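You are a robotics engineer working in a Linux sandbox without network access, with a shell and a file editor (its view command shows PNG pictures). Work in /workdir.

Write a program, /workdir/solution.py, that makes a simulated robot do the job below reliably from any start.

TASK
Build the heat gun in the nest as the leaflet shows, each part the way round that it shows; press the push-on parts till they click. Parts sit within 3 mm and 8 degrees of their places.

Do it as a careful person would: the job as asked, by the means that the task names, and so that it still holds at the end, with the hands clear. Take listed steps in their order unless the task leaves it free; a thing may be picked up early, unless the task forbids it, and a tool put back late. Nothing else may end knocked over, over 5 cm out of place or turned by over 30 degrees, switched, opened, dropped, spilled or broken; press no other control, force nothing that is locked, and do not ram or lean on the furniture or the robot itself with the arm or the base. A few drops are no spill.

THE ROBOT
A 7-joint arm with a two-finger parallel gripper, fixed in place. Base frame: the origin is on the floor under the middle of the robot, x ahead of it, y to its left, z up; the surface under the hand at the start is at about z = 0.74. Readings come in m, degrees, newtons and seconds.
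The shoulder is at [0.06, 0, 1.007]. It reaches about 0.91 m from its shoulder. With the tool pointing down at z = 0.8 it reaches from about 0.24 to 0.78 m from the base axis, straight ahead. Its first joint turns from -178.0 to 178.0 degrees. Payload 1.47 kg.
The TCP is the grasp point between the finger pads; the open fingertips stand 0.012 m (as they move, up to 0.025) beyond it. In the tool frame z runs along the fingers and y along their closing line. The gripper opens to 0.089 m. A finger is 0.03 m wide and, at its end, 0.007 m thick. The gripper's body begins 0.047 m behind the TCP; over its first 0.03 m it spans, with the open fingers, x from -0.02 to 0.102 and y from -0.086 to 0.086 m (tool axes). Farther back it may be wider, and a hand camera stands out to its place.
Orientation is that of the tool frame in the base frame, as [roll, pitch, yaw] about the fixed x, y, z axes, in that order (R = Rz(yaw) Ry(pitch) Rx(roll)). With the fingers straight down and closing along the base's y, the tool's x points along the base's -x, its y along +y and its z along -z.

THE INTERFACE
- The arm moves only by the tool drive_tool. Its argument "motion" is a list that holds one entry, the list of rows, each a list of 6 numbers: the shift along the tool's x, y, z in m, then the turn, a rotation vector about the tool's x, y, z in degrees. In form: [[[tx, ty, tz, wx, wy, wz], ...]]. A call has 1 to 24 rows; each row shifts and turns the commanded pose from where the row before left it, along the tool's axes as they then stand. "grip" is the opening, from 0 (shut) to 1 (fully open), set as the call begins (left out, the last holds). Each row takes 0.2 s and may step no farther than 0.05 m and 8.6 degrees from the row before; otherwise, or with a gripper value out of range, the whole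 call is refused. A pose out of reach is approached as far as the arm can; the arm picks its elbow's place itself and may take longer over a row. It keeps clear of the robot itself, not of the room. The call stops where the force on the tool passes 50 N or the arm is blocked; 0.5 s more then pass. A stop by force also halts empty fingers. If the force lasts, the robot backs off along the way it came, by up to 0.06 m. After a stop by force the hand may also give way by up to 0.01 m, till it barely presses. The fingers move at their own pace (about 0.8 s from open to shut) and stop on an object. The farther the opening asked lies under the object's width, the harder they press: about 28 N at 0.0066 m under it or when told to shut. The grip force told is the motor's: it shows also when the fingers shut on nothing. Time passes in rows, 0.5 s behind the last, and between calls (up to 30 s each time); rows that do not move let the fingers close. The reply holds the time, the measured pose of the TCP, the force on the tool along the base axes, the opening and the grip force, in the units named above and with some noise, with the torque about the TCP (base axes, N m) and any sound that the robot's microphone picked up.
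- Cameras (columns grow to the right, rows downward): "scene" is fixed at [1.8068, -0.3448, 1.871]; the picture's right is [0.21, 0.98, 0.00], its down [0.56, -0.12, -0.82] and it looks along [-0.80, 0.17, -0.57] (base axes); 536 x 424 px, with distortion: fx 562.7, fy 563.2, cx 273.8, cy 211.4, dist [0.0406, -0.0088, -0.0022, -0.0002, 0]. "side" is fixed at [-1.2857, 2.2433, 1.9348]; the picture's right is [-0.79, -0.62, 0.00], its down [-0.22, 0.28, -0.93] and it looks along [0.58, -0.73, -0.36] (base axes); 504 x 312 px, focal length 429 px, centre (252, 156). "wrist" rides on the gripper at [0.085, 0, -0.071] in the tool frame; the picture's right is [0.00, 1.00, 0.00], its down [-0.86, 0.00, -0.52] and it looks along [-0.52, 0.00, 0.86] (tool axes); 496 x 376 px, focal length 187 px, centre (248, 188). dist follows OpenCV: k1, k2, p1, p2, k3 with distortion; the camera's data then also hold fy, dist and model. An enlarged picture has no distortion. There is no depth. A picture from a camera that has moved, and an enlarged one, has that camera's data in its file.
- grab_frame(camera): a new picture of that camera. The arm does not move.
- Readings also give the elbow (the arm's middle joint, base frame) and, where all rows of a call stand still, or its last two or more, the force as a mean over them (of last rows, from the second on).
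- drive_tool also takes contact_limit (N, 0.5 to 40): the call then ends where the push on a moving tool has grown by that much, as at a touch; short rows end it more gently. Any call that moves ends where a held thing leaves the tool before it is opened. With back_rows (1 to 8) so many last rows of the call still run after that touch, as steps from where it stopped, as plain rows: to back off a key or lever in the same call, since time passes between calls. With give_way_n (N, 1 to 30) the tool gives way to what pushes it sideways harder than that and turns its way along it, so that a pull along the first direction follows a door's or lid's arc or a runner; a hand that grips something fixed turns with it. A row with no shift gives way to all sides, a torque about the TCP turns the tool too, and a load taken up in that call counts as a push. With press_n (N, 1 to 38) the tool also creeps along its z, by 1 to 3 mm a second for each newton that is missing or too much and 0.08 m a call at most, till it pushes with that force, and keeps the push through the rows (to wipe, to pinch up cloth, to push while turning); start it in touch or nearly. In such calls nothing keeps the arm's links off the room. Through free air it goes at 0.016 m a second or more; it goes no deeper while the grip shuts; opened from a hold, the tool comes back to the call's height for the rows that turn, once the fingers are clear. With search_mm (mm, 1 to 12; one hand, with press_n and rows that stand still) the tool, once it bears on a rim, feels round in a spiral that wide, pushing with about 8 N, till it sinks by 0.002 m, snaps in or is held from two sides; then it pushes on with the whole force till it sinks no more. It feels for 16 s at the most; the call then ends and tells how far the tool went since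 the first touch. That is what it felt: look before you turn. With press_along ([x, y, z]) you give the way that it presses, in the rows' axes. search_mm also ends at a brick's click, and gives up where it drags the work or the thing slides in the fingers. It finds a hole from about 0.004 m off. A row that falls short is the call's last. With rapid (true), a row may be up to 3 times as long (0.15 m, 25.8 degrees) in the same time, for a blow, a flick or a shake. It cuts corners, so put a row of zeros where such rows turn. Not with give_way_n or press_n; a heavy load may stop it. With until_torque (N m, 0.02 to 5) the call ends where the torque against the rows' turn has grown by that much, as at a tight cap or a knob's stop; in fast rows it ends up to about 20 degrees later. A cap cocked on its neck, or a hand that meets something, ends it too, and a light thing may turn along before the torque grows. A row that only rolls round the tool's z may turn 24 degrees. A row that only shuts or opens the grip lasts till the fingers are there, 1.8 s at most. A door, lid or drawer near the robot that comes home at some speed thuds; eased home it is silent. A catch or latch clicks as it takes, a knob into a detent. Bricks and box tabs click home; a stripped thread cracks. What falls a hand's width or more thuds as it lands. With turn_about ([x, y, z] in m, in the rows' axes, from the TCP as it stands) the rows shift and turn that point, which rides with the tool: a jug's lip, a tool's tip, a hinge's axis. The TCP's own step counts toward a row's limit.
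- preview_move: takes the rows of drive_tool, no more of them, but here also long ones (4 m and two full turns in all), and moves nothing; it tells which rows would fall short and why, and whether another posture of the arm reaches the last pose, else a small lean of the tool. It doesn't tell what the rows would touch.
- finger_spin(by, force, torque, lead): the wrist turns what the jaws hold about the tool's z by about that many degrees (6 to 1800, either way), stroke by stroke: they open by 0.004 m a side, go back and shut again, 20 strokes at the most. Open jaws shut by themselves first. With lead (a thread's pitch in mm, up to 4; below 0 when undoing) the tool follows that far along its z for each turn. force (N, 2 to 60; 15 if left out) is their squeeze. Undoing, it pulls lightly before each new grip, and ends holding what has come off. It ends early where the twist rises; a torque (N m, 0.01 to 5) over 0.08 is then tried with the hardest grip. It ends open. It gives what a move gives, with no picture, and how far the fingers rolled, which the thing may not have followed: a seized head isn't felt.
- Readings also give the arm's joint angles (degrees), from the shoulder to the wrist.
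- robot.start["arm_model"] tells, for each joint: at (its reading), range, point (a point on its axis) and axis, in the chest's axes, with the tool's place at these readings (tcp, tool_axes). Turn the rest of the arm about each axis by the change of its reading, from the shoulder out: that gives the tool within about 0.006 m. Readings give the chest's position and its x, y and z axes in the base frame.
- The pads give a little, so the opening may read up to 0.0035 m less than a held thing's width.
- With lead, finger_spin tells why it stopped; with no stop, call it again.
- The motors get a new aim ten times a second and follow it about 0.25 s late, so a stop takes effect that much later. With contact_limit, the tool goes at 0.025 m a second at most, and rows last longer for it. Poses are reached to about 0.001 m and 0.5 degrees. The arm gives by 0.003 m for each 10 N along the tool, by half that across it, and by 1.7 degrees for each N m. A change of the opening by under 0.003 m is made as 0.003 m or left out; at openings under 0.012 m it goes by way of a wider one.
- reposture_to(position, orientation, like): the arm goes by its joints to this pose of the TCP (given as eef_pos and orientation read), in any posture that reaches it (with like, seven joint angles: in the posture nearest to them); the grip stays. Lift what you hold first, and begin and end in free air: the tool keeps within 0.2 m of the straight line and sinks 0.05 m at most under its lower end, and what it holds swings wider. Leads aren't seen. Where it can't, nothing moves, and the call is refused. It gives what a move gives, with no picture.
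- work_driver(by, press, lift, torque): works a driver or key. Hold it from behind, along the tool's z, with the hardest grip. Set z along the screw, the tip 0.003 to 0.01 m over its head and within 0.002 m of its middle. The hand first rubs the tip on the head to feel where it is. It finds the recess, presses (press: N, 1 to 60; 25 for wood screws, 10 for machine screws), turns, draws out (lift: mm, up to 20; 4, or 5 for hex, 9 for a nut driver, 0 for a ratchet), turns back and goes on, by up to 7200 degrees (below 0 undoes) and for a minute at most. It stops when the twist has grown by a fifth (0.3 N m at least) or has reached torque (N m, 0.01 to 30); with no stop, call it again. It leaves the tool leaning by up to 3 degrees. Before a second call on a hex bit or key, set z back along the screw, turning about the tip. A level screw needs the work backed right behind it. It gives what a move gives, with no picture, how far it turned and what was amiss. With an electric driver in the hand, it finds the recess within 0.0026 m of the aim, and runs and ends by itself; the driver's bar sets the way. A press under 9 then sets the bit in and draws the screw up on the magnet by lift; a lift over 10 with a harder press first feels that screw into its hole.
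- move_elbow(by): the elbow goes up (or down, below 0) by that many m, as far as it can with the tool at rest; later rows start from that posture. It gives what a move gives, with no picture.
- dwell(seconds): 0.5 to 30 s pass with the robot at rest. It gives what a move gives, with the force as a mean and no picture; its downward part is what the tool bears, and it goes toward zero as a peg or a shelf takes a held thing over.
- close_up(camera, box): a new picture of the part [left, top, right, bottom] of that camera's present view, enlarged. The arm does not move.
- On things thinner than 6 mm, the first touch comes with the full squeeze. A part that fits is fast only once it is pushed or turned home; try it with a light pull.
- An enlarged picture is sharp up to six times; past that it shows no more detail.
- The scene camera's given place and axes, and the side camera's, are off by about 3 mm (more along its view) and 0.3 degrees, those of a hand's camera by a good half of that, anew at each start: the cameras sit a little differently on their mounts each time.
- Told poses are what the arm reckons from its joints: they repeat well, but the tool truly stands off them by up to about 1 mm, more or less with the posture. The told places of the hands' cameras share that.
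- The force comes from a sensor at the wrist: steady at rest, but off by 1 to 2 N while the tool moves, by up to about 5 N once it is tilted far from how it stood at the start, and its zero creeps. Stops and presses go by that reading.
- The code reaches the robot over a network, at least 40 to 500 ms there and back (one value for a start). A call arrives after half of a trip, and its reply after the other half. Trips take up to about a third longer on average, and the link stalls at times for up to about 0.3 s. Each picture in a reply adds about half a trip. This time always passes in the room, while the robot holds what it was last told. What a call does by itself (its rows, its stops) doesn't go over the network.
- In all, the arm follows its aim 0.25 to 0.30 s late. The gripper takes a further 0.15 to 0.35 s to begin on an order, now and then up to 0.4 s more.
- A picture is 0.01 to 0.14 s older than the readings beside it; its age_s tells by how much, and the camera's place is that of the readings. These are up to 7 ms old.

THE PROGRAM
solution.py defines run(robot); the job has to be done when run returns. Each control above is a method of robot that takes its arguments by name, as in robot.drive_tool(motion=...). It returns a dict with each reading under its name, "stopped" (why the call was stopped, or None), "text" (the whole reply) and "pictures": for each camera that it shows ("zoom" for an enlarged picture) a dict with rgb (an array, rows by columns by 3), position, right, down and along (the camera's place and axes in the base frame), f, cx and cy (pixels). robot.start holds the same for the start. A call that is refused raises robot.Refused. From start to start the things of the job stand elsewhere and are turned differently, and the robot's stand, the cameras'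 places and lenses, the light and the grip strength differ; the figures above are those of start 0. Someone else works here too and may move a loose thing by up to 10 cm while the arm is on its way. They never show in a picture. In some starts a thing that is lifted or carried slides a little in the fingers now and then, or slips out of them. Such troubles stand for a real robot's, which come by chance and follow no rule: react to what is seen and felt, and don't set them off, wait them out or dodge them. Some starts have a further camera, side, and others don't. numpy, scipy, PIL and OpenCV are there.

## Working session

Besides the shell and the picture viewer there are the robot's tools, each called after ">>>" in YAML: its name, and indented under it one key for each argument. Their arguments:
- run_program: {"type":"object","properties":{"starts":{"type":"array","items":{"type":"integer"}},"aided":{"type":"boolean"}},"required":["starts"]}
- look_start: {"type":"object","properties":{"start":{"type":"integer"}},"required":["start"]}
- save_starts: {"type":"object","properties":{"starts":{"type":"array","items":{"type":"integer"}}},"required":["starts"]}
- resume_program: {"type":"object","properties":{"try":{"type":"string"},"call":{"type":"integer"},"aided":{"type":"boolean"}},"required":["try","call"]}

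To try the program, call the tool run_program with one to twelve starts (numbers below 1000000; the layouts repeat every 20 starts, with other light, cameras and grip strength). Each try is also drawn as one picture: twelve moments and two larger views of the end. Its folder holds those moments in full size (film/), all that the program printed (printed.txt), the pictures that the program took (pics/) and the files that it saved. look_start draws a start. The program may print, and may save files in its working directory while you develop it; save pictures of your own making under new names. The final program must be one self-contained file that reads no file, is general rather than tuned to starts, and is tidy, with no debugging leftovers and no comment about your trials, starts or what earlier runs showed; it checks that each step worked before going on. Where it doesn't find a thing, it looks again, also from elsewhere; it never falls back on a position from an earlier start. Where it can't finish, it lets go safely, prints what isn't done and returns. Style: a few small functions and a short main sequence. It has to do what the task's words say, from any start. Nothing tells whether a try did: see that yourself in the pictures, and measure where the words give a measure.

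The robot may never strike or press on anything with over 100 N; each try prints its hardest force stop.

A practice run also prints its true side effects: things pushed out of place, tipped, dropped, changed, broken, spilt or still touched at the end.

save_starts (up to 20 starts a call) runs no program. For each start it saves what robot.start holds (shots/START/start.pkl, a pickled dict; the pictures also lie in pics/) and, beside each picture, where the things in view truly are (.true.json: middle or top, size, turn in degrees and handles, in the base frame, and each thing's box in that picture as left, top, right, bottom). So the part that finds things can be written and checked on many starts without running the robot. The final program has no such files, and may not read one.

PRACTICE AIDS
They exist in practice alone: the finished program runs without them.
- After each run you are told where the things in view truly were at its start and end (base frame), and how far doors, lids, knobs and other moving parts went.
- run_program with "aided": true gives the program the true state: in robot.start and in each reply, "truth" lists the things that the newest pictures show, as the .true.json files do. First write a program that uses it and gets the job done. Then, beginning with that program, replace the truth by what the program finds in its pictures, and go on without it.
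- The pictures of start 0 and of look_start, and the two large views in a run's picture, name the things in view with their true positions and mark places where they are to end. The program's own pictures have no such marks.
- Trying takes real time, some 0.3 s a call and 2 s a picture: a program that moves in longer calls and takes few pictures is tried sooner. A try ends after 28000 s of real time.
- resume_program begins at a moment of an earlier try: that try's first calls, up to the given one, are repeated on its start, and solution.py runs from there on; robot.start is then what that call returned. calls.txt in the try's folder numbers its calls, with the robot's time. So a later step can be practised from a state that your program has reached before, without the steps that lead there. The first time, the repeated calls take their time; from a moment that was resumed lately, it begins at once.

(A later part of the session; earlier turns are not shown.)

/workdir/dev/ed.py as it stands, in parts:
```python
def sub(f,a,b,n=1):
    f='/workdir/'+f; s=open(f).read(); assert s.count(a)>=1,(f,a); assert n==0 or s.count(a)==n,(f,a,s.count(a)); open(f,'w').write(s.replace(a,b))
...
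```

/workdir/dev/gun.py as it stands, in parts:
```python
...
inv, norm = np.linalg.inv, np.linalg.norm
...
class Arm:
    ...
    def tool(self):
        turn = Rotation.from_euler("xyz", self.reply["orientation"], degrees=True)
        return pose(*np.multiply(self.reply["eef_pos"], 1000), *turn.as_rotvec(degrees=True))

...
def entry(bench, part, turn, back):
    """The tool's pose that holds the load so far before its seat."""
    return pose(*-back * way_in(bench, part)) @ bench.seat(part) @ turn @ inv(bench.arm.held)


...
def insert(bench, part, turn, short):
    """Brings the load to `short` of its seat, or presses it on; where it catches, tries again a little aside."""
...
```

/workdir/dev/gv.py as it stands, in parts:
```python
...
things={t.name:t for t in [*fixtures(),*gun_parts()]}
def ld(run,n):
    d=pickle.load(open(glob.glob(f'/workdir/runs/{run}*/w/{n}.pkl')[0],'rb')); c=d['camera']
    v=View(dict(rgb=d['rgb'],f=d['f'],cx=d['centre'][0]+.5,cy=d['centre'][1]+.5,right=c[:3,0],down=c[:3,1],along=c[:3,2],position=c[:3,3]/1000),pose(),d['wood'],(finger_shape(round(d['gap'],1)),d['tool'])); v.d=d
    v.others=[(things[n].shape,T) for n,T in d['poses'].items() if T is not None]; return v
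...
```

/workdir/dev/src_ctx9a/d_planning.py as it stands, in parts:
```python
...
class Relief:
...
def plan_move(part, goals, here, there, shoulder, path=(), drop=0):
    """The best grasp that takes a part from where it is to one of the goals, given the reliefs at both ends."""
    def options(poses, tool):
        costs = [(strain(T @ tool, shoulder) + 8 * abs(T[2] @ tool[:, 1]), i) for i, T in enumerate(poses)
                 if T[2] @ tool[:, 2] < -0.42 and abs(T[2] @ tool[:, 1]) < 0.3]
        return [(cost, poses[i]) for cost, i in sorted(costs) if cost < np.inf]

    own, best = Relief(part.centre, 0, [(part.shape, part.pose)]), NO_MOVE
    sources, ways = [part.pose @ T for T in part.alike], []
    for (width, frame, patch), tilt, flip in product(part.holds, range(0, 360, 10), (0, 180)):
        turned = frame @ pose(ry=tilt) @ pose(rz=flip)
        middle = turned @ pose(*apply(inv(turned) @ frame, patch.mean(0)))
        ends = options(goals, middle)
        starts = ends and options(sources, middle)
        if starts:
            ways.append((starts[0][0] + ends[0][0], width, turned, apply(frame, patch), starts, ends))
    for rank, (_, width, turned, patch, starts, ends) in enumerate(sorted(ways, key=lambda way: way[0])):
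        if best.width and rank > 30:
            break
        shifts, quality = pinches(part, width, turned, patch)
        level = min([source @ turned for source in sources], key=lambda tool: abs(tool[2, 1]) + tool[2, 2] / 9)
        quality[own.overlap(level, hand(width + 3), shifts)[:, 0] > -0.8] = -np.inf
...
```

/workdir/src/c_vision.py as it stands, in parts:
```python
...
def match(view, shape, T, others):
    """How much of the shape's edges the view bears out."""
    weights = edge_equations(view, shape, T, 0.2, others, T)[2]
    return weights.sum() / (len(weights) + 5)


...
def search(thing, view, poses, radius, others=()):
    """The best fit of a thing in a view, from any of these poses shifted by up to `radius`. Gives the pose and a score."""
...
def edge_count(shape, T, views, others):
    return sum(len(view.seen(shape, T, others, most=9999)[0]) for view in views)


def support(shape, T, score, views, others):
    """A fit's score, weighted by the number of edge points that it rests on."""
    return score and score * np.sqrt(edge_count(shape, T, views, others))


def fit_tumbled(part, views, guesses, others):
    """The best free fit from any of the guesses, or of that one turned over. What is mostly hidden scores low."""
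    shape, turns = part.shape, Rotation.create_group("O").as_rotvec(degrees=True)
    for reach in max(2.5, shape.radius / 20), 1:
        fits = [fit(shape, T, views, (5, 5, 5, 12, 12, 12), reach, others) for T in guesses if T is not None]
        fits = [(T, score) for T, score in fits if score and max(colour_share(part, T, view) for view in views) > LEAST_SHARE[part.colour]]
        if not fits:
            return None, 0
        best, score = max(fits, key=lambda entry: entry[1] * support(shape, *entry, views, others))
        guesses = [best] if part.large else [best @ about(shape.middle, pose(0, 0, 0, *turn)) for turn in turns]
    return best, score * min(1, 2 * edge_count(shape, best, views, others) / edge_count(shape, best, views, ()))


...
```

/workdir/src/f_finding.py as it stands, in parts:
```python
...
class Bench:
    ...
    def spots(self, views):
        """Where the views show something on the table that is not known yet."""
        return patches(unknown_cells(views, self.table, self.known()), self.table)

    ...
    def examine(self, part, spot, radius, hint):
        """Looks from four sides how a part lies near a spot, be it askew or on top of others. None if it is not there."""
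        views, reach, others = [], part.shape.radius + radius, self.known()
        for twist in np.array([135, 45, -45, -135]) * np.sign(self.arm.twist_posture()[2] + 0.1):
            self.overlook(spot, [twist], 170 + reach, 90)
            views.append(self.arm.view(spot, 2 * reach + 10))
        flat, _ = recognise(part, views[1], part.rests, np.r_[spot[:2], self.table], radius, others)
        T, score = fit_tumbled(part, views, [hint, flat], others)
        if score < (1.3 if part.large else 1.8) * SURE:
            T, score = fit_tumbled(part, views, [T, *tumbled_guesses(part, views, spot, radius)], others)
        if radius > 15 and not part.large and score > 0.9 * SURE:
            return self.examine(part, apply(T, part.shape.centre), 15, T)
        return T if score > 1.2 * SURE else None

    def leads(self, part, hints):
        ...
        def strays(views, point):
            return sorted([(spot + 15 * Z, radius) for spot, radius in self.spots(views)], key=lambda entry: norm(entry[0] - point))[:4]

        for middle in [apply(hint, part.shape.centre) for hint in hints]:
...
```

```bash
cd /workdir && awk '/TESTDROP board/{f=1} /RESULT board/{f=0} f' runs/042_start17/log.txt | grep -E "TRUTH|tumbled|examine|plan |take|!!" | sed 's/^ *//' | cut -c1-150 | uniq | head -24; echo; awk '/TESTDROP motor/{f=1} /RESULT motor/{f=0} f' runs/042_start17/log.txt | grep -E "TRUTH|tumbled|examine|plan |take|!!" | sed 's/^ *//' | cut -c1-150 | uniq | head -60; cat dev/show.py
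```

```text
!! sight the board is not where it was
!! line_up the board is not where it was
!! build_in the board is not where it was
TRUTH speed board [0.712, 0.206, 0.011] yaw -117.0 tilt 99 [-0.004, 0.026]
> examine board [386 136 775] r65
tumbled board [837, 839, 841, 843] 2 9s score 0.24 ('[409.8 107.3 755.0]', 'tilt 92', '[-1.00 -0.08 -0.04]')
tumbled board [837, 839, 841, 843] 26 29s score 0.51 ('[437.0 138.4 779.8]', 'tilt 86', '[-0.86 0.50 0.07]')
> examine board [438 143 779] r15
tumbled board [845, 847, 849, 851] 2 11s score 0.36 ('[434.7 138.9 780.2]', 'tilt 85', '[-0.93 0.35 0.09]')
tumbled board [845, 847, 849, 851] 26 27s score 0.37 ('[431.7 139.8 784.4]', 'tilt 84', '[-0.99 -0.02 0.11]')
> examine board [327 42 775] r65
tumbled board [856, 858, 860, 862] 2 8s score 0.16 ('[272.1 36.1 755.3]', 'tilt 97', '[0.97 -0.21 -0.12]')
tumbled board [856, 858, 860, 862] 26 14s score 0.40 ('[390.1 26.4 741.1]', 'tilt 75', '[0.92 0.31 0.26]')
> examine board [386 27 740] r15
tumbled board [864, 866, 868, 870] 2 8s score 0.20 ('[390.8 26.4 736.8]', 'tilt 75', '[0.91 0.32 0.26]')
tumbled board [864, 866, 868, 870] 26 15s score 0.33 ('[389.1 25.9 733.4]', 'tilt 159', '[0.04 -0.35 -0.94]')
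> examine board [736 637 755] r10
tumbled board [909, 911, 913, 915] 2 5s score 0.33 ('[732.3 630.8 757.6]', 'tilt 161', '[0.31 0.10 -0.94]')
tumbled board [909, 911, 913, 915] 26 11s score 0.55 ('[742.7 646.4 747.3]', 'tilt 32', '[-0.54 0.01 0.84]')
plan board NONE 0.1s
plan board NONE 0.4s
plan board NONE 0.2s
plan board NONE 0.3s
plan board NONE 0.1s

!! sight the motor is not where it was
!! line_up the motor is not where it was
!! build_in the motor is not where it was
TRUTH fan motor [0.744, 0.077, 0.754] yaw -157.0 tilt 90 [0.734, 0.773]
> examine motor [573 277 755] r97
tumbled motor [346, 348, 350, 352] 2 5s score 0.34 ('[478.8 274.9 763.6]', 'tilt 6', '[0.11 0.04 0.99]')
tumbled motor [346, 348, 350, 352] 26 10s score 0.33 ('[478.1 275.0 757.1]', 'tilt 10', '[-0.10 0.14 0.99]')
> examine motor [477 274 749] r15
tumbled motor [354, 356, 358, 360] 2 6s score 0.23 ('[477.1 274.4 757.9]', 'tilt 12', '[-0.15 -0.14 0.98]')
tumbled motor [354, 356, 358, 360] 26 11s score 0.30 ('[475.0 274.0 741.2]', 'tilt 177', '[-0.03 0.05 -1.00]')
> examine motor [633 62 775] r65
tumbled motor [362, 364, 366, 368] 2 6s score 0.20 ('[613.7 36.6 765.0]', 'tilt 4', '[0.03 -0.07 1.00]')
tumbled motor [362, 364, 366, 368] 26 15s score 0.42 ('[608.0 25.9 741.7]', 'tilt 3', '[-0.05 -0.00 1.00]')
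> examine motor [608 26 733] r15
tumbled motor [370, 372, 374, 376] 2 7s score 0.31 ('[607.7 26.7 741.5]', 'tilt 6', '[0.02 -0.10 0.99]')
tumbled motor [370, 372, 374, 376] 26 15s score 0.25 ('[607.0 30.2 741.9]', 'tilt 22', '[0.37 -0.06 0.93]')
> examine motor [580 284 755] r89
tumbled motor [381, 383, 385, 387] 2 7s score 0.18 ('[486.7 282.2 762.8]', 'tilt 3', '[-0.02 0.05 1.00]')
tumbled motor [381, 383, 385, 387] 26 14s score 0.40 ('[475.4 271.4 735.4]', 'tilt 168', '[0.19 0.09 -0.98]')
> examine motor [477 273 744] r15
tumbled motor [389, 391, 393, 395] 2 7s score 0.34 ('[473.7 269.1 731.0]', 'tilt 165', '[0.07 -0.25 -0.97]')
tumbled motor [389, 391, 393, 395] 26 13s score 0.30 ('[475.4 271.5 735.0]', 'tilt 172', '[0.10 -0.10 -0.99]')
> examine motor [671 71 775] r65
tumbled motor [397, 399, 401, 403] 2 8s score 0.17 ('[620.5 38.3 767.9]', 'tilt 90', '[0.05 -1.00 0.00]')
tumbled motor [397, 399, 401, 403] 26 13s score 0.65 ('[745.1 75.0 753.7]', 'tilt 92', '[-0.01 1.00 -0.03]')
> examine motor [742 83 754] r15
tumbled motor [405, 407, 409, 411] 2 7s score 0.56 ('[745.4 75.3 753.2]', 'tilt 92', '[-0.33 -0.94 -0.03]')
tumbled motor [405, 407, 409, 411] 26 15s score 0.54 ('[745.4 75.3 753.2]', 'tilt 92', '[-0.92 0.39 -0.03]')
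plan motor NONE 3.7s
plan motor NONE 2.4s
plan motor NONE 2.3s
!! lay_anew the motor can't be taken up
!! build_in the motor can't be taken up
> examine motor [727 89 755] r15
tumbled motor [417, 419, 421, 423] 2 6s score 0.62 ('[745.1 75.1 753.8]', 'tilt 91', '[-0.05 -1.00 -0.02]')
tumbled motor [417, 419, 421, 423] 26 11s score 0.62 ('[745.1 75.1 753.8]', 'tilt 91', '[1.00 -0.01 -0.02]')
> examine motor [742 83 754] r15
tumbled motor [425, 427, 429, 431] 2 5s score 0.59 ('[745.2 75.4 753.6]', 'tilt 92', '[-1.00 -0.08 -0.03]')
tumbled motor [425, 427, 429, 431] 26 12s score 0.60 ('[745.2 75.3 753.5]', 'tilt 92', '[-0.99 -0.16 -0.03]')
plan motor NONE 5.6s
plan motor NONE 4.0s
plan motor NONE 3.5s
!! lay_anew the motor can't be taken up
!! build_in the motor can't be taken up
> examine motor [727 94 755] r9
tumbled motor [437, 439, 441, 443] 2 6s score 0.61 ('[744.9 75.0 753.9]', 'tilt 91', '[0.95 0.32 -0.02]')
tumbled motor [437, 439, 441, 443] 26 13s score 0.62 ('[745.0 75.0 753.9]', 'tilt 91', '[0.06 -1.00 -0.02]')
plan motor 7.7s merit -23.9 w27.6 spread 2.5 short 5.0 tip [72.9 1.3 0.2] z [-0.35 -0.00 -0.94] x [-0.94 0.01 0.35] pick [-16 -19 -77] place [19 -5 77
plan motor 6.3s merit -9.2 w27.6 spread 2.5 short 0.0 tip [382.9 -119.8 -41.2] z [-0.22 -0.27 -0.94] x [0.59 0.73 -0.35] pick [-16 -19 103] place [5 1
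plan motor 6.7s merit -9.2 w27.6 spread 2.5 short 0.0 tip [281.7 -139.1 -40.8] z [-0.15 -0.31 -0.94] x [0.41 0.84 -0.35] pick [-16 -19 103] place [4 1
> take motor
TRUTH fan motor [0.566, 0.059, 0.862] yaw -2.0 tilt 89 [0.844, 0.881]
TRUTH fan motor [0.566, 0.06, 0.862] yaw -2.0 tilt 89 [0.844, 0.881]
TRUTH fan motor [0.566, 0.135, 0.816] yaw 0.0 tilt 90 [0.798, 0.834]
TRUTH fan motor [0.567, 0.135, 0.816] yaw 0.0 tilt 90 [0.798, 0.834]
TRUTH fan motor [0.566, 0.134, 0.793] yaw -1.0 tilt 90 [0.776, 0.811]
"""show.py RUN n1 n2 ... [-c cols] [-s scale]: sheet of fit overlays (f123) or raw pictures (123)"""
import sys,cv2,pickle,numpy as np,glob
a=sys.argv[1:]; cols=3; sc=1
if '-c' in a: i=a.index('-c'); cols=int(a[i+1]); del a[i:i+2]
if '-s' in a: i=a.index('-s'); sc=float(a[i+1]); del a[i:i+2]
d=(glob.glob(f'/workdir/runs/{a[0]}')+glob.glob(f'/workdir/runs/{a[0]}_*'))[0]; ims=[]
for n in a[1:]:
    im=cv2.imread(f'{d}/fit/{n[1:]}.png') if n[0]=='f' else np.ascontiguousarray(pickle.load(open(f'{d}/w/{n}.pkl','rb'))['rgb'][...,::-1])
    im=cv2.resize(im,None,fx=sc,fy=sc,interpolation=cv2.INTER_CUBIC if sc>1 else cv2.INTER_AREA)
    cv2.putText(im,n,(4,16),0,.55,(0,0,255),2); ims.append(im)
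cols=min(cols,len(ims)); ims+=[ims[0]*0]*(-len(ims)%cols)
cv2.imwrite('/workdir/v/a.png',np.vstack([np.hstack(ims[i:i+cols]) for i in range(0,len(ims),cols)]))
```

```bash
cd /workdir && python dev/show.py 042_start17 344 346 f909 f911 f913 f915 -c 6 -s 0.55; awk '/TESTDROP knob/{f=1} /RESULT knob/{f=0} f' runs/042_start3/log.txt | grep -E "TRUTH|examine|plan |take|!!" | sed 's/^ *//' | cut -c1-110 | uniq | head -30; for s in 17 3; do grep -E "tumbled" runs/042_start$s/log.txt | awk '{n++; t+=$8} END{print n, t}'; done
```

```text
!! sight the knob is not where it was
!! line_up the knob is not where it was
!! build_in the knob is not where it was
> examine knob [478 25 775] r65
> examine knob [192 87 755] r94
> examine knob [395 320 755] r7
> examine knob [606 -192 775] r65
> examine knob [607 -292 741] r15
> examine knob [798 -168 755] r23
> examine knob [525 119 774] r70
> examine knob [435 118 774] r70
> examine knob [355 118 774] r70
> examine knob [370 123 772] r15
> examine knob [525 9 774] r70
> examine knob [550 7 772] r15
> examine knob [435 8 774] r70
> examine knob [345 -4 760] r15
plan knob 0.5s merit 11.0 w22 spread 6.0 short 0.0 tip [75.9 0.5 29.6] z [-0.00 -0.01 -1.00] x [-0.25 0.97 -0.
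> take knob
135 1209
94 745Traceback (most recent call last):
  File "/workdir/dev/show.py", line 8, in <module>
    im=cv2.imread(f'{d}/fit/{n[1:]}.png') if n[0]=='f' else np.ascontiguousarray(pickle.load(open(f'{d}/w/{n}.pkl','rb'))['rgb'][...,::-1])
                                                                                             ~~~~^^^^^^^^^^^^^^^^^^^^^^^
FileNotFoundError: [Errno 2] No such file or directory: '/workdir/runs/042_start17/w/344.pkl'
```

View /workdir/v/a.png

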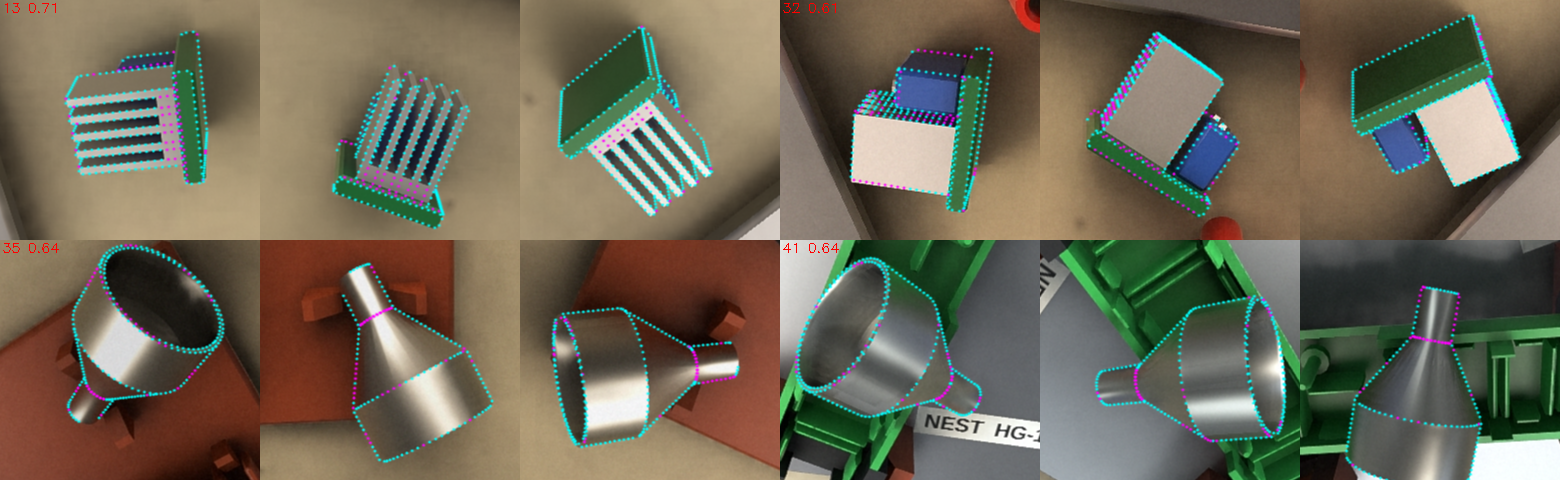

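```bash
cd /workdir && python dev/show.py 042_start17 346 348 f909 f911 f913 f915 -c 6 -s 0.55
```

```text
(no output)
```

View /workdir/v/a.png

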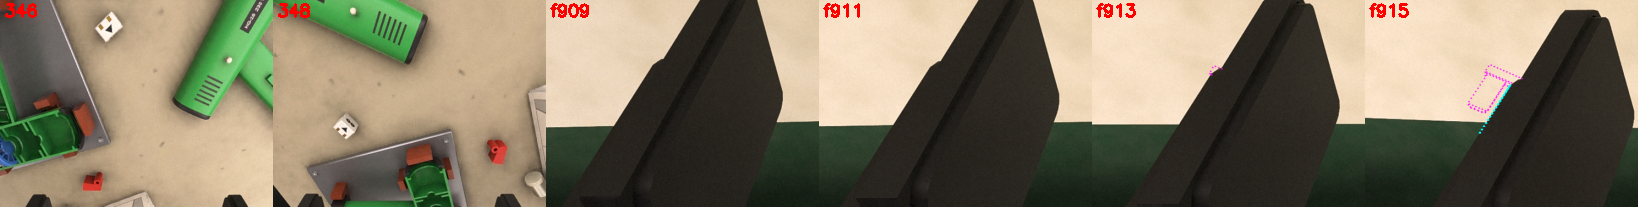

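```bash
cd /workdir && python - <<'E'
import sys; sys.path.insert(0,'dev')
from ed import *
sub('src/c_vision.py','''        best, score = max(fits, key=lambda entry: entry[1] * support(shape, *entry, views, others))
''','''        best, _ = max(fits, key=lambda entry: entry[1] * support(shape, *entry, views, others))
''')
sub('src/c_vision.py','''    return best, score * min(1, 2 * edge_count(shape, best, views, others) / edge_count(shape, best, views, ()))
''','''    shown = edge_count(shape, best, views, others) / (edge_count(shape, best, views, ()) + 1)
    return best, np.median([match(view, shape, best, others) for view in views]) * min(1, 2 * shown)
''')
sub('src/d_planning.py','''    def options(poses, tool):
''','''    def options(poses, tool, slant):
''')
sub('src/d_planning.py','abs(T[2] @ tool[:, 1]) < 0.3]','abs(T[2] @ tool[:, 1]) < slant]')
sub('src/d_planning.py','options(goals, middle)','options(goals, middle, 0.3)')
sub('src/d_planning.py','options(sources, middle)','options(sources, middle, 0.5)')
sub('src/f_finding.py','''            return sorted([(spot + 15 * Z, radius) for spot, radius in self.spots(views)], key=lambda entry: norm(entry[0] - point))[:4]
''','''            spots = [(spot + 15 * Z, radius) for spot, radius in self.spots(views) if norm(spot - self.arm.shoulder) < 850]
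            return sorted(spots, key=lambda entry: norm(entry[0] - point))[:4]
''')
E
cat > dev/t31.py <<'E'
"""scores of the final examinations of a drop test, with the present fit_tumbled"""
import sys,re; sys.path.insert(0,'/workdir/dev')
from gv import *
import multiprocessing as mp
cv2.setNumThreads(1)
J=[]
for run in sys.argv[1:]:
    L=open(f'/workdir/runs/{run}/log.txt').read().split('\n'); last=None
    for l in L:
        m=re.search(r'tumbled (.*) \[([\d, ]+)\] \d+ \d+s score ([\d.]+)',l)
        if m: last=(run,m[1],eval(m[2]),float(m[3]))
        if ' plan ' in l and last: J.append(last); last=None
def job(a):
    run,name,ns,old=a; p=things[name]; vs=[ld(run,n) for n in ns]
    nxt=min(int(f.split('/')[-1][:-4]) for f in glob.glob(f'/workdir/runs/{run}/w/*.pkl') if int(f.split('/')[-1][:-4])>ns[-1])
    T=ld(run,nxt).d['poses'][name]
    if T is None: return f'{name} ?'
    T,s=fit_tumbled(p,vs,[T],vs[0].others)
    return f'{name} {old:.2f}->{s:.2f}'
print('; '.join(mp.Pool(2).map(job,J,1)))
E
OMP_NUM_THREADS=1 timeout 570 python dev/t31.py 042_start17 042_start3; cp dev/wrapper.py solution.py
```

```text
multiprocessing.pool.RemoteTraceback: 
"""
Traceback (most recent call last):
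  File "/workdir/dev/t31.py", line 16, in job
    T=ld(run,nxt).d['poses'][name]
      ~~~~~~~~~~~~~~~~~~~~~~^^^^^^
KeyError: 'board'
"""

The above exception was the direct cause of the following exception:

Traceback (most recent call last):
  File "/workdir/dev/t31.py", line 20, in <module>
    print('; '.join(mp.Pool(2).map(job,J,1)))
                    ~~~~~~~~~~~~~~^^^^^^^^^
KeyError: 'board'
```

```bash
cd /workdir && sed -i "s/\.d\['poses'\]\[name\]/.d['poses'].get(name)/" dev/t31.py && OMP_NUM_THREADS=1 timeout 570 python dev/t31.py 042_start17 042_start3
```

```text
lower half 0.61->0.61; heater 0.67->0.66; vane ring 0.63->0.63; motor ?; motor ?; motor 0.62->0.61; fan wheel 0.67->0.68; air grille 0.68->0.71; trigger 0.63->0.66; switch 0.59->0.61; board ?; board ?; board ?; board ?; board ?; board ?; board ?; board ?; cutout 0.60->0.61; inlet 0.73->0.73; capacitor 0.71->0.72; upper half 0.75->0.74; heat shield 0.74->0.73; nozzle 0.62->0.62; knob 0.61->0.66; grip pad 0.67->0.68; lower half 0.64->0.62; motor 0.62->0.59; heater 0.64->0.63; vane ring 0.66->0.67; fan wheel 0.75->0.75; air grille 0.68->0.68; trigger 0.75->0.76; trigger 0.73->0.73; switch 0.71->0.73; board 0.60->0.62; cutout 0.69->0.70; inlet 0.66->0.68; capacitor 0.60->0.61; upper half 0.75->0.75; heat shield 0.73->0.71; nozzle 0.62->0.59; knob 0.59->0.66; grip pad 0.63->0.64
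```

```bash
cd /workdir && sed -i 's/return T if score > 1.2 \* SURE else None/return T if score > 1.3 * SURE else None/' src/f_finding.py && rm -rf dev/src_ctx9a && cp -r src dev/src_ctx9a && cat solution.py
```

```text
import sys; sys.path.insert(0,'/workdir/dev')
from dbg import *
def run(robot): whole(robot)
```

>>> run_program:
  starts: [77,79,68,69,70,71,72,73]

```text
start 77: the program ran to its end; ended at 1470 s after 658 calls; force stops 0; side effects: none; picture: runs/043_start77/film.png
truly, at the start (base frame, m): lower housing half middle [0.416, -0.119, 0.758], turned -92.0 degrees; air grille middle [0.631, -0.319, 0.774], turned 10.0 degrees; vane ring middle [0.637, -0.363, 0.774], turned 7.0 degrees; heater cartridge middle [0.694, -0.293, 0.772], turned 3.0 degrees; fan motor middle [0.67, 0.072, 0.767], turned 52.0 degrees; ceramic cutout middle [0.329, 0.309, 0.754], turned 172.0 degrees; trigger switch middle [0.394, 0.399, 0.754], turned -75.0 degrees; speed board middle [0.327, 0.042, 0.754], turned -155.0 degrees; block capacitor middle [0.392, 0.451, 0.754], turned -127.0 degrees; mains inlet middle [0.475, 0.274, 0.755], turned 112.0 degrees; trigger middle [0.679, 0.168, 0.751], turned -27.0 degrees; fan wheel middle [0.394, -0.397, 0.748], turned 121.0 degrees; upper housing half middle [0.575, 0.463, 0.759], turned 140.0 degrees; heat shield middle [0.621, -0.253, 0.778], turned -81.0 degrees; spot nozzle middle [0.435, -0.325, 0.755], turned 21.0 degrees; grip pad middle [0.512, -0.433, 0.745], turned -164.0 degrees
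truly, at the end (base frame, m): lower housing half middle [0.494, 0.104, 0.783], turned -90.0 degrees; air grille middle [0.566, 0.192, 0.793], turned -179.0 degrees; heater cartridge middle [0.564, 0.022, 0.794], turned 172.0 degrees; trigger middle [0.492, 0.103, 0.793], turned -103.0 degrees; upper housing half middle [0.494, 0.104, 0.813], turned -90.0 degrees; heat shield middle [0.564, 0.002, 0.793], turned 82.0 degrees; spot nozzle middle [0.564, -0.051, 0.792], turned 0.0 degrees; grip pad middle [0.477, 0.126, 0.819], turned -90.0 degrees; heat knob middle [0.565, 0.123, 0.83], turned 118.0 degrees; leaflet middle [0.853, 0.052, 0.873], turned -81.0 degrees

start 79: the program ran to its end; ended at 1850 s after 789 calls; force stops 0; side effects: none; picture: runs/043_start79/film.png
truly, at the start (base frame, m): lower housing half middle [0.467, -0.098, 0.758], turned -91.0 degrees; air grille middle [0.648, -0.291, 0.774], turned 1.0 degrees; vane ring middle [0.648, -0.335, 0.774], turned -2.0 degrees; heater cartridge middle [0.714, -0.274, 0.772], turned -5.0 degrees; fan motor middle [0.847, -0.172, 0.767], turned -49.0 degrees; ceramic cutout middle [0.448, 0.299, 0.754], turned -7.0 degrees; trigger switch middle [0.418, 0.456, 0.754], turned -24.0 degrees; speed board middle [0.705, 0.24, 0.754], turned -116.0 degrees; block capacitor middle [0.495, 0.436, 0.754], turned 41.0 degrees; mains inlet middle [0.618, 0.273, 0.755], turned -164.0 degrees; trigger middle [0.507, 0.328, 0.751], turned -131.0 degrees; fan wheel middle [0.668, -0.054, 0.748], turned -136.0 degrees; upper housing half middle [0.714, 0.484, 0.759], turned 96.0 degrees; heat shield middle [0.648, -0.224, 0.778], turned -90.0 degrees; spot nozzle middle [0.546,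 -0.343, 0.755], turned 133.0 degrees; grip pad middle [0.425, -0.302, 0.745], turned -111.0 degrees
truly, at the end (base frame, m): lower housing half middle [0.544, 0.104, 0.783], turned -90.0 degrees; air grille middle [0.614, 0.193, 0.793], turned -7.0 degrees; vane ring middle [0.613, 0.101, 0.793], turned -180.0 degrees; heater cartridge middle [0.615, 0.022, 0.793], turned -180.0 degrees; fan motor middle [0.614, 0.136, 0.793], turned 0.0 degrees; ceramic cutout middle [0.573, 0.114, 0.792], turned -105.0 degrees; trigger switch middle [0.55, 0.129, 0.792], turned 76.0 degrees; speed board middle [0.512, 0.13, 0.792], turned -105.0 degrees; block capacitor middle [0.483, 0.137, 0.792], turned -105.0 degrees; mains inlet middle [0.462, 0.143, 0.793], turned -105.0 degrees; trigger middle [0.542, 0.104, 0.793], turned -103.0 degrees; fan wheel middle [0.614, 0.16, 0.793], turned -180.0 degrees; upper housing half middle [0.717, 0.059, 0.779], turned 35.0 degrees; heat shield middle [0.648, -0.224, 0.778], turned -89.0 degrees; spot nozzle middle [0.546, -0.343, 0.755], turned 133.0 degrees; grip pad middle [0.425, -0.302, 0.745], turned -111.0 degrees
Stopped: the upper half could not be fitted. Not fitted: upper half, heat shield, nozzle, knob, grip pad

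start 68: the program ran to its end; ended at 1901 s after 830 calls; force stops 0; side effects: none; picture: runs/043_start68/film.png
truly, at the start (base frame, m): lower housing half middle [0.367, -0.052, 0.758], turned -89.0 degrees; air grille middle [0.545, -0.232, 0.774], turned 10.0 degrees; vane ring middle [0.552, -0.275, 0.774], turned 7.0 degrees; heater cartridge middle [0.608, -0.205, 0.772], turned 3.0 degrees; fan motor middle [0.283, 0.084, 0.767], turned -104.0 degrees; ceramic cutout middle [0.425, 0.31, 0.754], turned 80.0 degrees; trigger switch middle [0.285, 0.222, 0.754], turned 89.0 degrees; speed board middle [0.601, 0.309, 0.754], turned 78.0 degrees; block capacitor middle [0.281, 0.17, 0.754], turned 129.0 degrees; mains inlet middle [0.298, 0.509, 0.755], turned 135.0 degrees; trigger middle [0.308, 0.297, 0.751], turned -97.0 degrees; fan wheel middle [0.342, -0.387, 0.748], turned 133.0 degrees; upper housing half middle [0.481, 0.45, 0.759], turned -81.0 degrees; heat shield middle [0.536, -0.165, 0.778], turned -81.0 degrees; spot nozzle middle [0.551, -0.029, 0.755], turned 75.0 degrees; grip pad middle [0.303, -0.212, 0.745], turned 15.0 degrees
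truly, at the end (base frame, m): lower housing half middle [0.445, 0.155, 0.783], turned -90.0 degrees; air grille middle [0.516, 0.242, 0.793], turned -178.0 degrees; trigger middle [0.443, 0.154, 0.793], turned -104.0 degrees; upper housing half middle [0.445, 0.155, 0.813], turned -90.0 degrees; heat shield middle [0.515, 0.052, 0.793], turned 106.0 degrees; spot nozzle middle [0.515, -0.001, 0.792], turned 0.0 degrees; grip pad middle [0.427, 0.177, 0.819], turned 90.0 degrees; heat knob middle [0.515, 0.174, 0.83], turned -117.0 degrees; leaflet middle [0.748, 0.21, 0.873], turned -93.0 degrees; parts rest middle [0.572, -0.213, 0.751], turned -82.0 degrees

start 69: the program ran to its end; ended at 1564 s after 671 calls; force stops 0; side effects: none; picture: runs/043_start69/film.png
truly, at the start (base frame, m): lower housing half middle [0.387, -0.228, 0.758], turned -91.0 degrees; air grille middle [0.563, -0.403, 0.774], turned -2.0 degrees; vane ring middle [0.561, -0.447, 0.774], turned -5.0 degrees; heater cartridge middle [0.63, -0.39, 0.772], turned -9.0 degrees; fan motor middle [0.531, -0.215, 0.767], turned -126.0 degrees; ceramic cutout middle [0.39, 0.162, 0.754], turned 6.0 degrees; trigger switch middle [0.624, 0.004, 0.754], turned 144.0 degrees; speed board middle [0.291, 0.342, 0.754], turned 4.0 degrees; block capacitor middle [0.537, 0.131, 0.754], turned -170.0 degrees; mains inlet middle [0.442, 0.152, 0.755], turned 52.0 degrees; trigger middle [0.262, 0.094, 0.751], turned 98.0 degrees; fan wheel middle [0.622, -0.137, 0.748], turned 67.0 degrees; upper housing half middle [0.546, 0.346, 0.759], turned 73.0 degrees; heat shield middle [0.567, -0.336, 0.778], turned -93.0 degrees; spot nozzle middle [0.386, -0.444, 0.755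], turned -162.0 degrees; grip pad middle [0.573, -0.562, 0.745], turned -56.0 degrees
truly, at the end (base frame, m): lower housing half middle [0.444, 0.005, 0.783], turned -90.0 degrees; trigger middle [0.443, 0.004, 0.793], turned -102.0 degrees; upper housing half middle [0.444, 0.005, 0.813], turned -90.0 degrees; heat shield middle [0.514, -0.098, 0.793], turned 42.0 degrees; spot nozzle middle [0.514, -0.15, 0.792], turned -1.0 degrees; grip pad middle [0.427, 0.027, 0.819], turned 90.0 degrees; heat knob middle [0.515, 0.024, 0.83], turned 179.0 degrees; leaflet middle [0.795, -0.081, 0.873], turned -94.0 degrees

start 70: the program ran to its end; ended at 1372 s after 710 calls; force stops 0; side effects: none; picture: runs/043_start70/film.png
truly, at the start (base frame, m): lower housing half middle [0.47, -0.177, 0.758], turned -88.0 degrees; air grille middle [0.641, -0.378, 0.774], turned 3.0 degrees; vane ring middle [0.642, -0.422, 0.774], turned 0.0 degrees; heater cartridge middle [0.706, -0.359, 0.772], turned -3.0 degrees; fan motor middle [0.671, -0.125, 0.767], turned -3.0 degrees; ceramic cutout middle [0.599, 0.241, 0.754], turned 66.0 degrees; trigger switch middle [0.427, 0.289, 0.754], turned -99.0 degrees; speed board middle [0.375, -0.025, 0.754], turned -137.0 degrees; block capacitor middle [0.74, 0.047, 0.754], turned 176.0 degrees; mains inlet middle [0.516, 0.25, 0.755], turned 106.0 degrees; trigger middle [0.678, 0.26, 0.751], turned -61.0 degrees; fan wheel middle [0.801, -0.269, 0.748], turned 178.0 degrees; upper housing half middle [0.657, 0.437, 0.759], turned 165.0 degrees; heat shield middle [0.639, -0.311, 0.778], turned -88.0 degrees; spot nozzle middle [0.49, -0.441, 0.755], turned 156.0 degrees; grip pad middle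 [0.379, -0.349, 0.745], turned -129.0 degrees
truly, at the end (base frame, m): lower housing half middle [0.544, 0.054, 0.783], turned -90.0 degrees; trigger middle [0.543, 0.053, 0.793], turned -102.0 degrees; upper housing half middle [0.544, 0.054, 0.813], turned -90.0 degrees; heat shield middle [0.614, -0.049, 0.793], turned 150.0 degrees; spot nozzle middle [0.614, -0.102, 0.792], turned 0.0 degrees; grip pad middle [0.527, 0.076, 0.819], turned -90.0 degrees; heat knob middle [0.615, 0.073, 0.83], turned 24.0 degrees; leaflet middle [0.917, 0.023, 0.873], turned -95.0 degrees

start 71: the program ran to its end; ended at 1461 s after 719 calls; force stops 0; side effects: none; picture: runs/043_start71/film.png
truly, at the start (base frame, m): lower housing half middle [0.417, -0.012, 0.758], turned -90.0 degrees; air grille middle [0.665, -0.21, 0.774], turned 19.0 degrees; vane ring middle [0.678, -0.252, 0.774], turned 16.0 degrees; heater cartridge middle [0.722, -0.173, 0.772], turned 12.0 degrees; fan motor middle [0.477, -0.26, 0.767], turned -18.0 degrees; ceramic cutout middle [0.318, 0.435, 0.754], turned 72.0 degrees; trigger switch middle [0.406, 0.397, 0.754], turned 154.0 degrees; speed board middle [0.67, 0.247, 0.754], turned 53.0 degrees; block capacitor middle [0.422, 0.656, 0.754], turned -156.0 degrees; mains inlet middle [0.446, 0.603, 0.755], turned 53.0 degrees; trigger middle [0.461, 0.465, 0.751], turned 117.0 degrees; fan wheel middle [0.422, -0.193, 0.748], turned 176.0 degrees; upper housing half middle [0.618, 0.513, 0.759], turned 77.0 degrees; heat shield middle [0.644, -0.146, 0.778], turned -72.0 degrees; spot nozzle middle [0.431, -0.351, 0.755], turned -82.0 degrees; grip pad middle [0.66, -0.024, 0.745], turned -8.0 degrees
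truly, at the end (base frame, m): lower housing half middle [0.494, 0.204, 0.783], turned -90.0 degrees; trigger middle [0.493, 0.204, 0.793], turned -104.0 degrees; upper housing half middle [0.494, 0.204, 0.813], turned -90.0 degrees; heat shield middle [0.564, 0.102, 0.793], turned 84.0 degrees; spot nozzle middle [0.564, 0.049, 0.793], turned -1.0 degrees; grip pad middle [0.477, 0.226, 0.819], turned 90.0 degrees; heat knob middle [0.565, 0.223, 0.83], turned -159.0 degrees; leaflet middle [0.852, 0.153, 0.873], turned -79.0 degrees

start 72: the program ran to its end; ended at 1598 s after 765 calls; force stops 0; side effects: none; picture: runs/043_start72/film.png
truly, at the start (base frame, m): lower housing half middle [0.431, -0.129, 0.758], turned -89.0 degrees; air grille middle [0.621, -0.321, 0.774], turned 8.0 degrees; vane ring middle [0.626, -0.365, 0.774], turned 5.0 degrees; heater cartridge middle [0.685, -0.296, 0.772], turned 2.0 degrees; fan motor middle [0.568, -0.152, 0.767], turned -168.0 degrees; ceramic cutout middle [0.413, 0.466, 0.754], turned -40.0 degrees; trigger switch middle [0.363, 0.288, 0.754], turned -97.0 degrees; speed board middle [0.445, 0.561, 0.754], turned 115.0 degrees; block capacitor middle [0.334, 0.109, 0.754], turned -58.0 degrees; mains inlet middle [0.721, 0.216, 0.755], turned 154.0 degrees; trigger middle [0.403, 0.39, 0.751], turned -44.0 degrees; fan wheel middle [0.668, -0.458, 0.748], turned 92.0 degrees; upper housing half middle [0.622, 0.484, 0.759], turned 171.0 degrees; heat shield middle [0.613, -0.255, 0.778], turned -83.0 degrees; spot nozzle middle [0.667, -0.131, 0.755], turned 120.0 degrees; grip pad middle [0.464, -0.407, 0.745], turned 73.0 degrees
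truly, at the end (base frame, m): lower housing half middle [0.494, 0.105, 0.783], turned -90.0 degrees; trigger middle [0.493, 0.104, 0.793], turned -103.0 degrees; upper housing half middle [0.494, 0.105, 0.813], turned -90.0 degrees; heat shield middle [0.565, 0.003, 0.793], turned 24.0 degrees; spot nozzle middle [0.564, -0.05, 0.792], turned -1.0 degrees; grip pad middle [0.477, 0.127, 0.819], turned 90.0 degrees; heat knob middle [0.565, 0.124, 0.83], turned 47.0 degrees; leaflet middle [0.859, 0.059, 0.873], turned -90.0 degrees

start 73: the program ran to its end; ended at 1565 s after 677 calls; force stops 0; side effects: none; picture: runs/043_start73/film.png
truly, at the start (base frame, m): lower housing half middle [0.441, -0.157, 0.758], turned -86.0 degrees; air grille middle [0.658, -0.349, 0.774], turned -4.0 degrees; vane ring middle [0.654, -0.392, 0.774], turned -7.0 degrees; heater cartridge middle [0.725, -0.338, 0.772], turned -11.0 degrees; fan motor middle [0.415, -0.45, 0.767], turned 169.0 degrees; ceramic cutout middle [0.369, 0.243, 0.754], turned -55.0 degrees; trigger switch middle [0.48, 0.225, 0.754], turned -125.0 degrees; speed board middle [0.509, 0.287, 0.754], turned -75.0 degrees; block capacitor middle [0.524, 0.356, 0.754], turned 115.0 degrees; mains inlet middle [0.438, 0.476, 0.755], turned -36.0 degrees; trigger middle [0.316, 0.142, 0.751], turned -66.0 degrees; fan wheel middle [0.518, -0.329, 0.748], turned 0.0 degrees; upper housing half middle [0.687, 0.431, 0.759], turned 83.0 degrees; heat shield middle [0.664, -0.282, 0.778], turned -95.0 degrees; spot nozzle middle [0.655, -0.149, 0.755], turned 120.0 degrees; grip pad middle [0.422, -0.312, 0.745], turned 3.0 degrees
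truly, at the end (base frame, m): lower housing half middle [0.494, 0.055, 0.783], turned -90.0 degrees; air grille middle [0.564, 0.143, 0.793], turned -2.0 degrees; vane ring middle [0.564, 0.051, 0.793], turned 180.0 degrees; heater cartridge middle [0.564, -0.027, 0.794], turned 175.0 degrees; fan motor middle [0.564, 0.086, 0.793], turned 180.0 degrees; ceramic cutout middle [0.522, 0.064, 0.792], turned -105.0 degrees; trigger switch middle [0.5, 0.079, 0.792], turned -105.0 degrees; speed board middle [0.462, 0.081, 0.792], turned -105.0 degrees; block capacitor middle [0.433, 0.088, 0.792], turned 75.0 degrees; mains inlet middle [0.412, 0.094, 0.793], turned -104.0 degrees; trigger middle [0.492, 0.054, 0.793], turned -104.0 degrees; fan wheel middle [0.564, 0.11, 0.793], turned 0.0 degrees; upper housing half middle [0.494, 0.055, 0.813], turned -90.0 degrees; heat shield middle [0.564, -0.048, 0.793], turned 117.0 degrees; spot nozzle middle [0.563, -0.1, 0.792], turned 0.0 degrees; grip pad middle [0.476, 0.077, 0.819], turned 90.0 degrees
```

```bash
cd /workdir && grep -E "!! (build_in|fit|recover|check|drive)|CRASH|== end|left the tool" runs/043*/log.txt | sed 's/runs\/043_//; s/\/log.txt: */ /' | cut -c1-130; tail -3 runs/043_start73/log.txt | cut -c1-150; grep -c "checkpoint" runs/043*/log.txt | tr '\n' ' '
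```

```text
start68 #125 t294 24r [-227.6 7.2 -65.6]  -> [617.4 -264.0 840.9] F[-0.2 0.2 0.4] M[0.01 0.00 0.01] J[-28 20 44 58] g0.0/23 stoppe
start68 !! build_in the heater is not where it was
start68 #346 t907 24r [-126.3 120.3 -75.1]  -> [308.8 294.1 836.4] F[0.2 0.1 0.0] M[0.01 0.05 -0.03] J[13 1 -34 39] g0.0/19 stoppe
start68 !! build_in the trigger is not where it was
start68 #637 t1522 24r [-255.9 -36.7 -92.5]  -> [549.9 453.6 833.5] F[0.2 -0.6 -0.3] M[0.14 0.04 -0.03] J[2 -1 -54 64] g13.2/2 sto
start68 !! build_in the upper half is not where it was
start68 == end real 1817s cpu 378s
start69 == end real 1490s cpu 247s
start70 !! build_in the lower half is not where it was
start70 == end real 1415s cpu 235s
start71 #108 t225 24r [-28.8 -174.8 -59.0]  -> [397.2 29.9 842.0] F[-0.3 -0.5 0.0] M[0.07 -0.03 -0.01] J[-64 -33 46 47] g20.3/2 st
start71 !! build_in the lower half is not where it was
start71 == end real 1472s cpu 254s
start72 == end real 1537s cpu 245s
start73 == end real 1476s cpu 232s
start77 == end real 1397s cpu 238s
start79 !! build_in the inlet is not where it was
start79 !! build_in the grip missed
start79 !! build_in the upper half can't be taken up
start79 !! build_in the upper half can't be taken up
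start79 !! build_in the upper half can't be taken up
start79 !! build_in the upper half can't be taken up
start79 !! build_in the upper half can't be taken up
start79 !! build_in the upper half can't be taken up
start79 !! build_in the upper half can't be taken up
start79 == end real 2002s cpu 737s
> stand_clear 
 #677 t1565 2r [0.0 -0.1 -40.0]  -> [476.0 76.5 913.0] F[0.6 0.0 0.8] M[0.01 0.13 0.01] J[11 2 -79 53] g88.8/0 
== end real 1476s cpu 232s
runs/043_start68/log.txt:35 runs/043_start69/log.txt:35 runs/043_start70/log.txt:35 runs/043_start71/log.txt:35 runs/043_start72/log.txt:35 runs/043_start73/log.txt:35 runs/043_start77/log.txt:35 runs/043_start79/log.txt:25 
```

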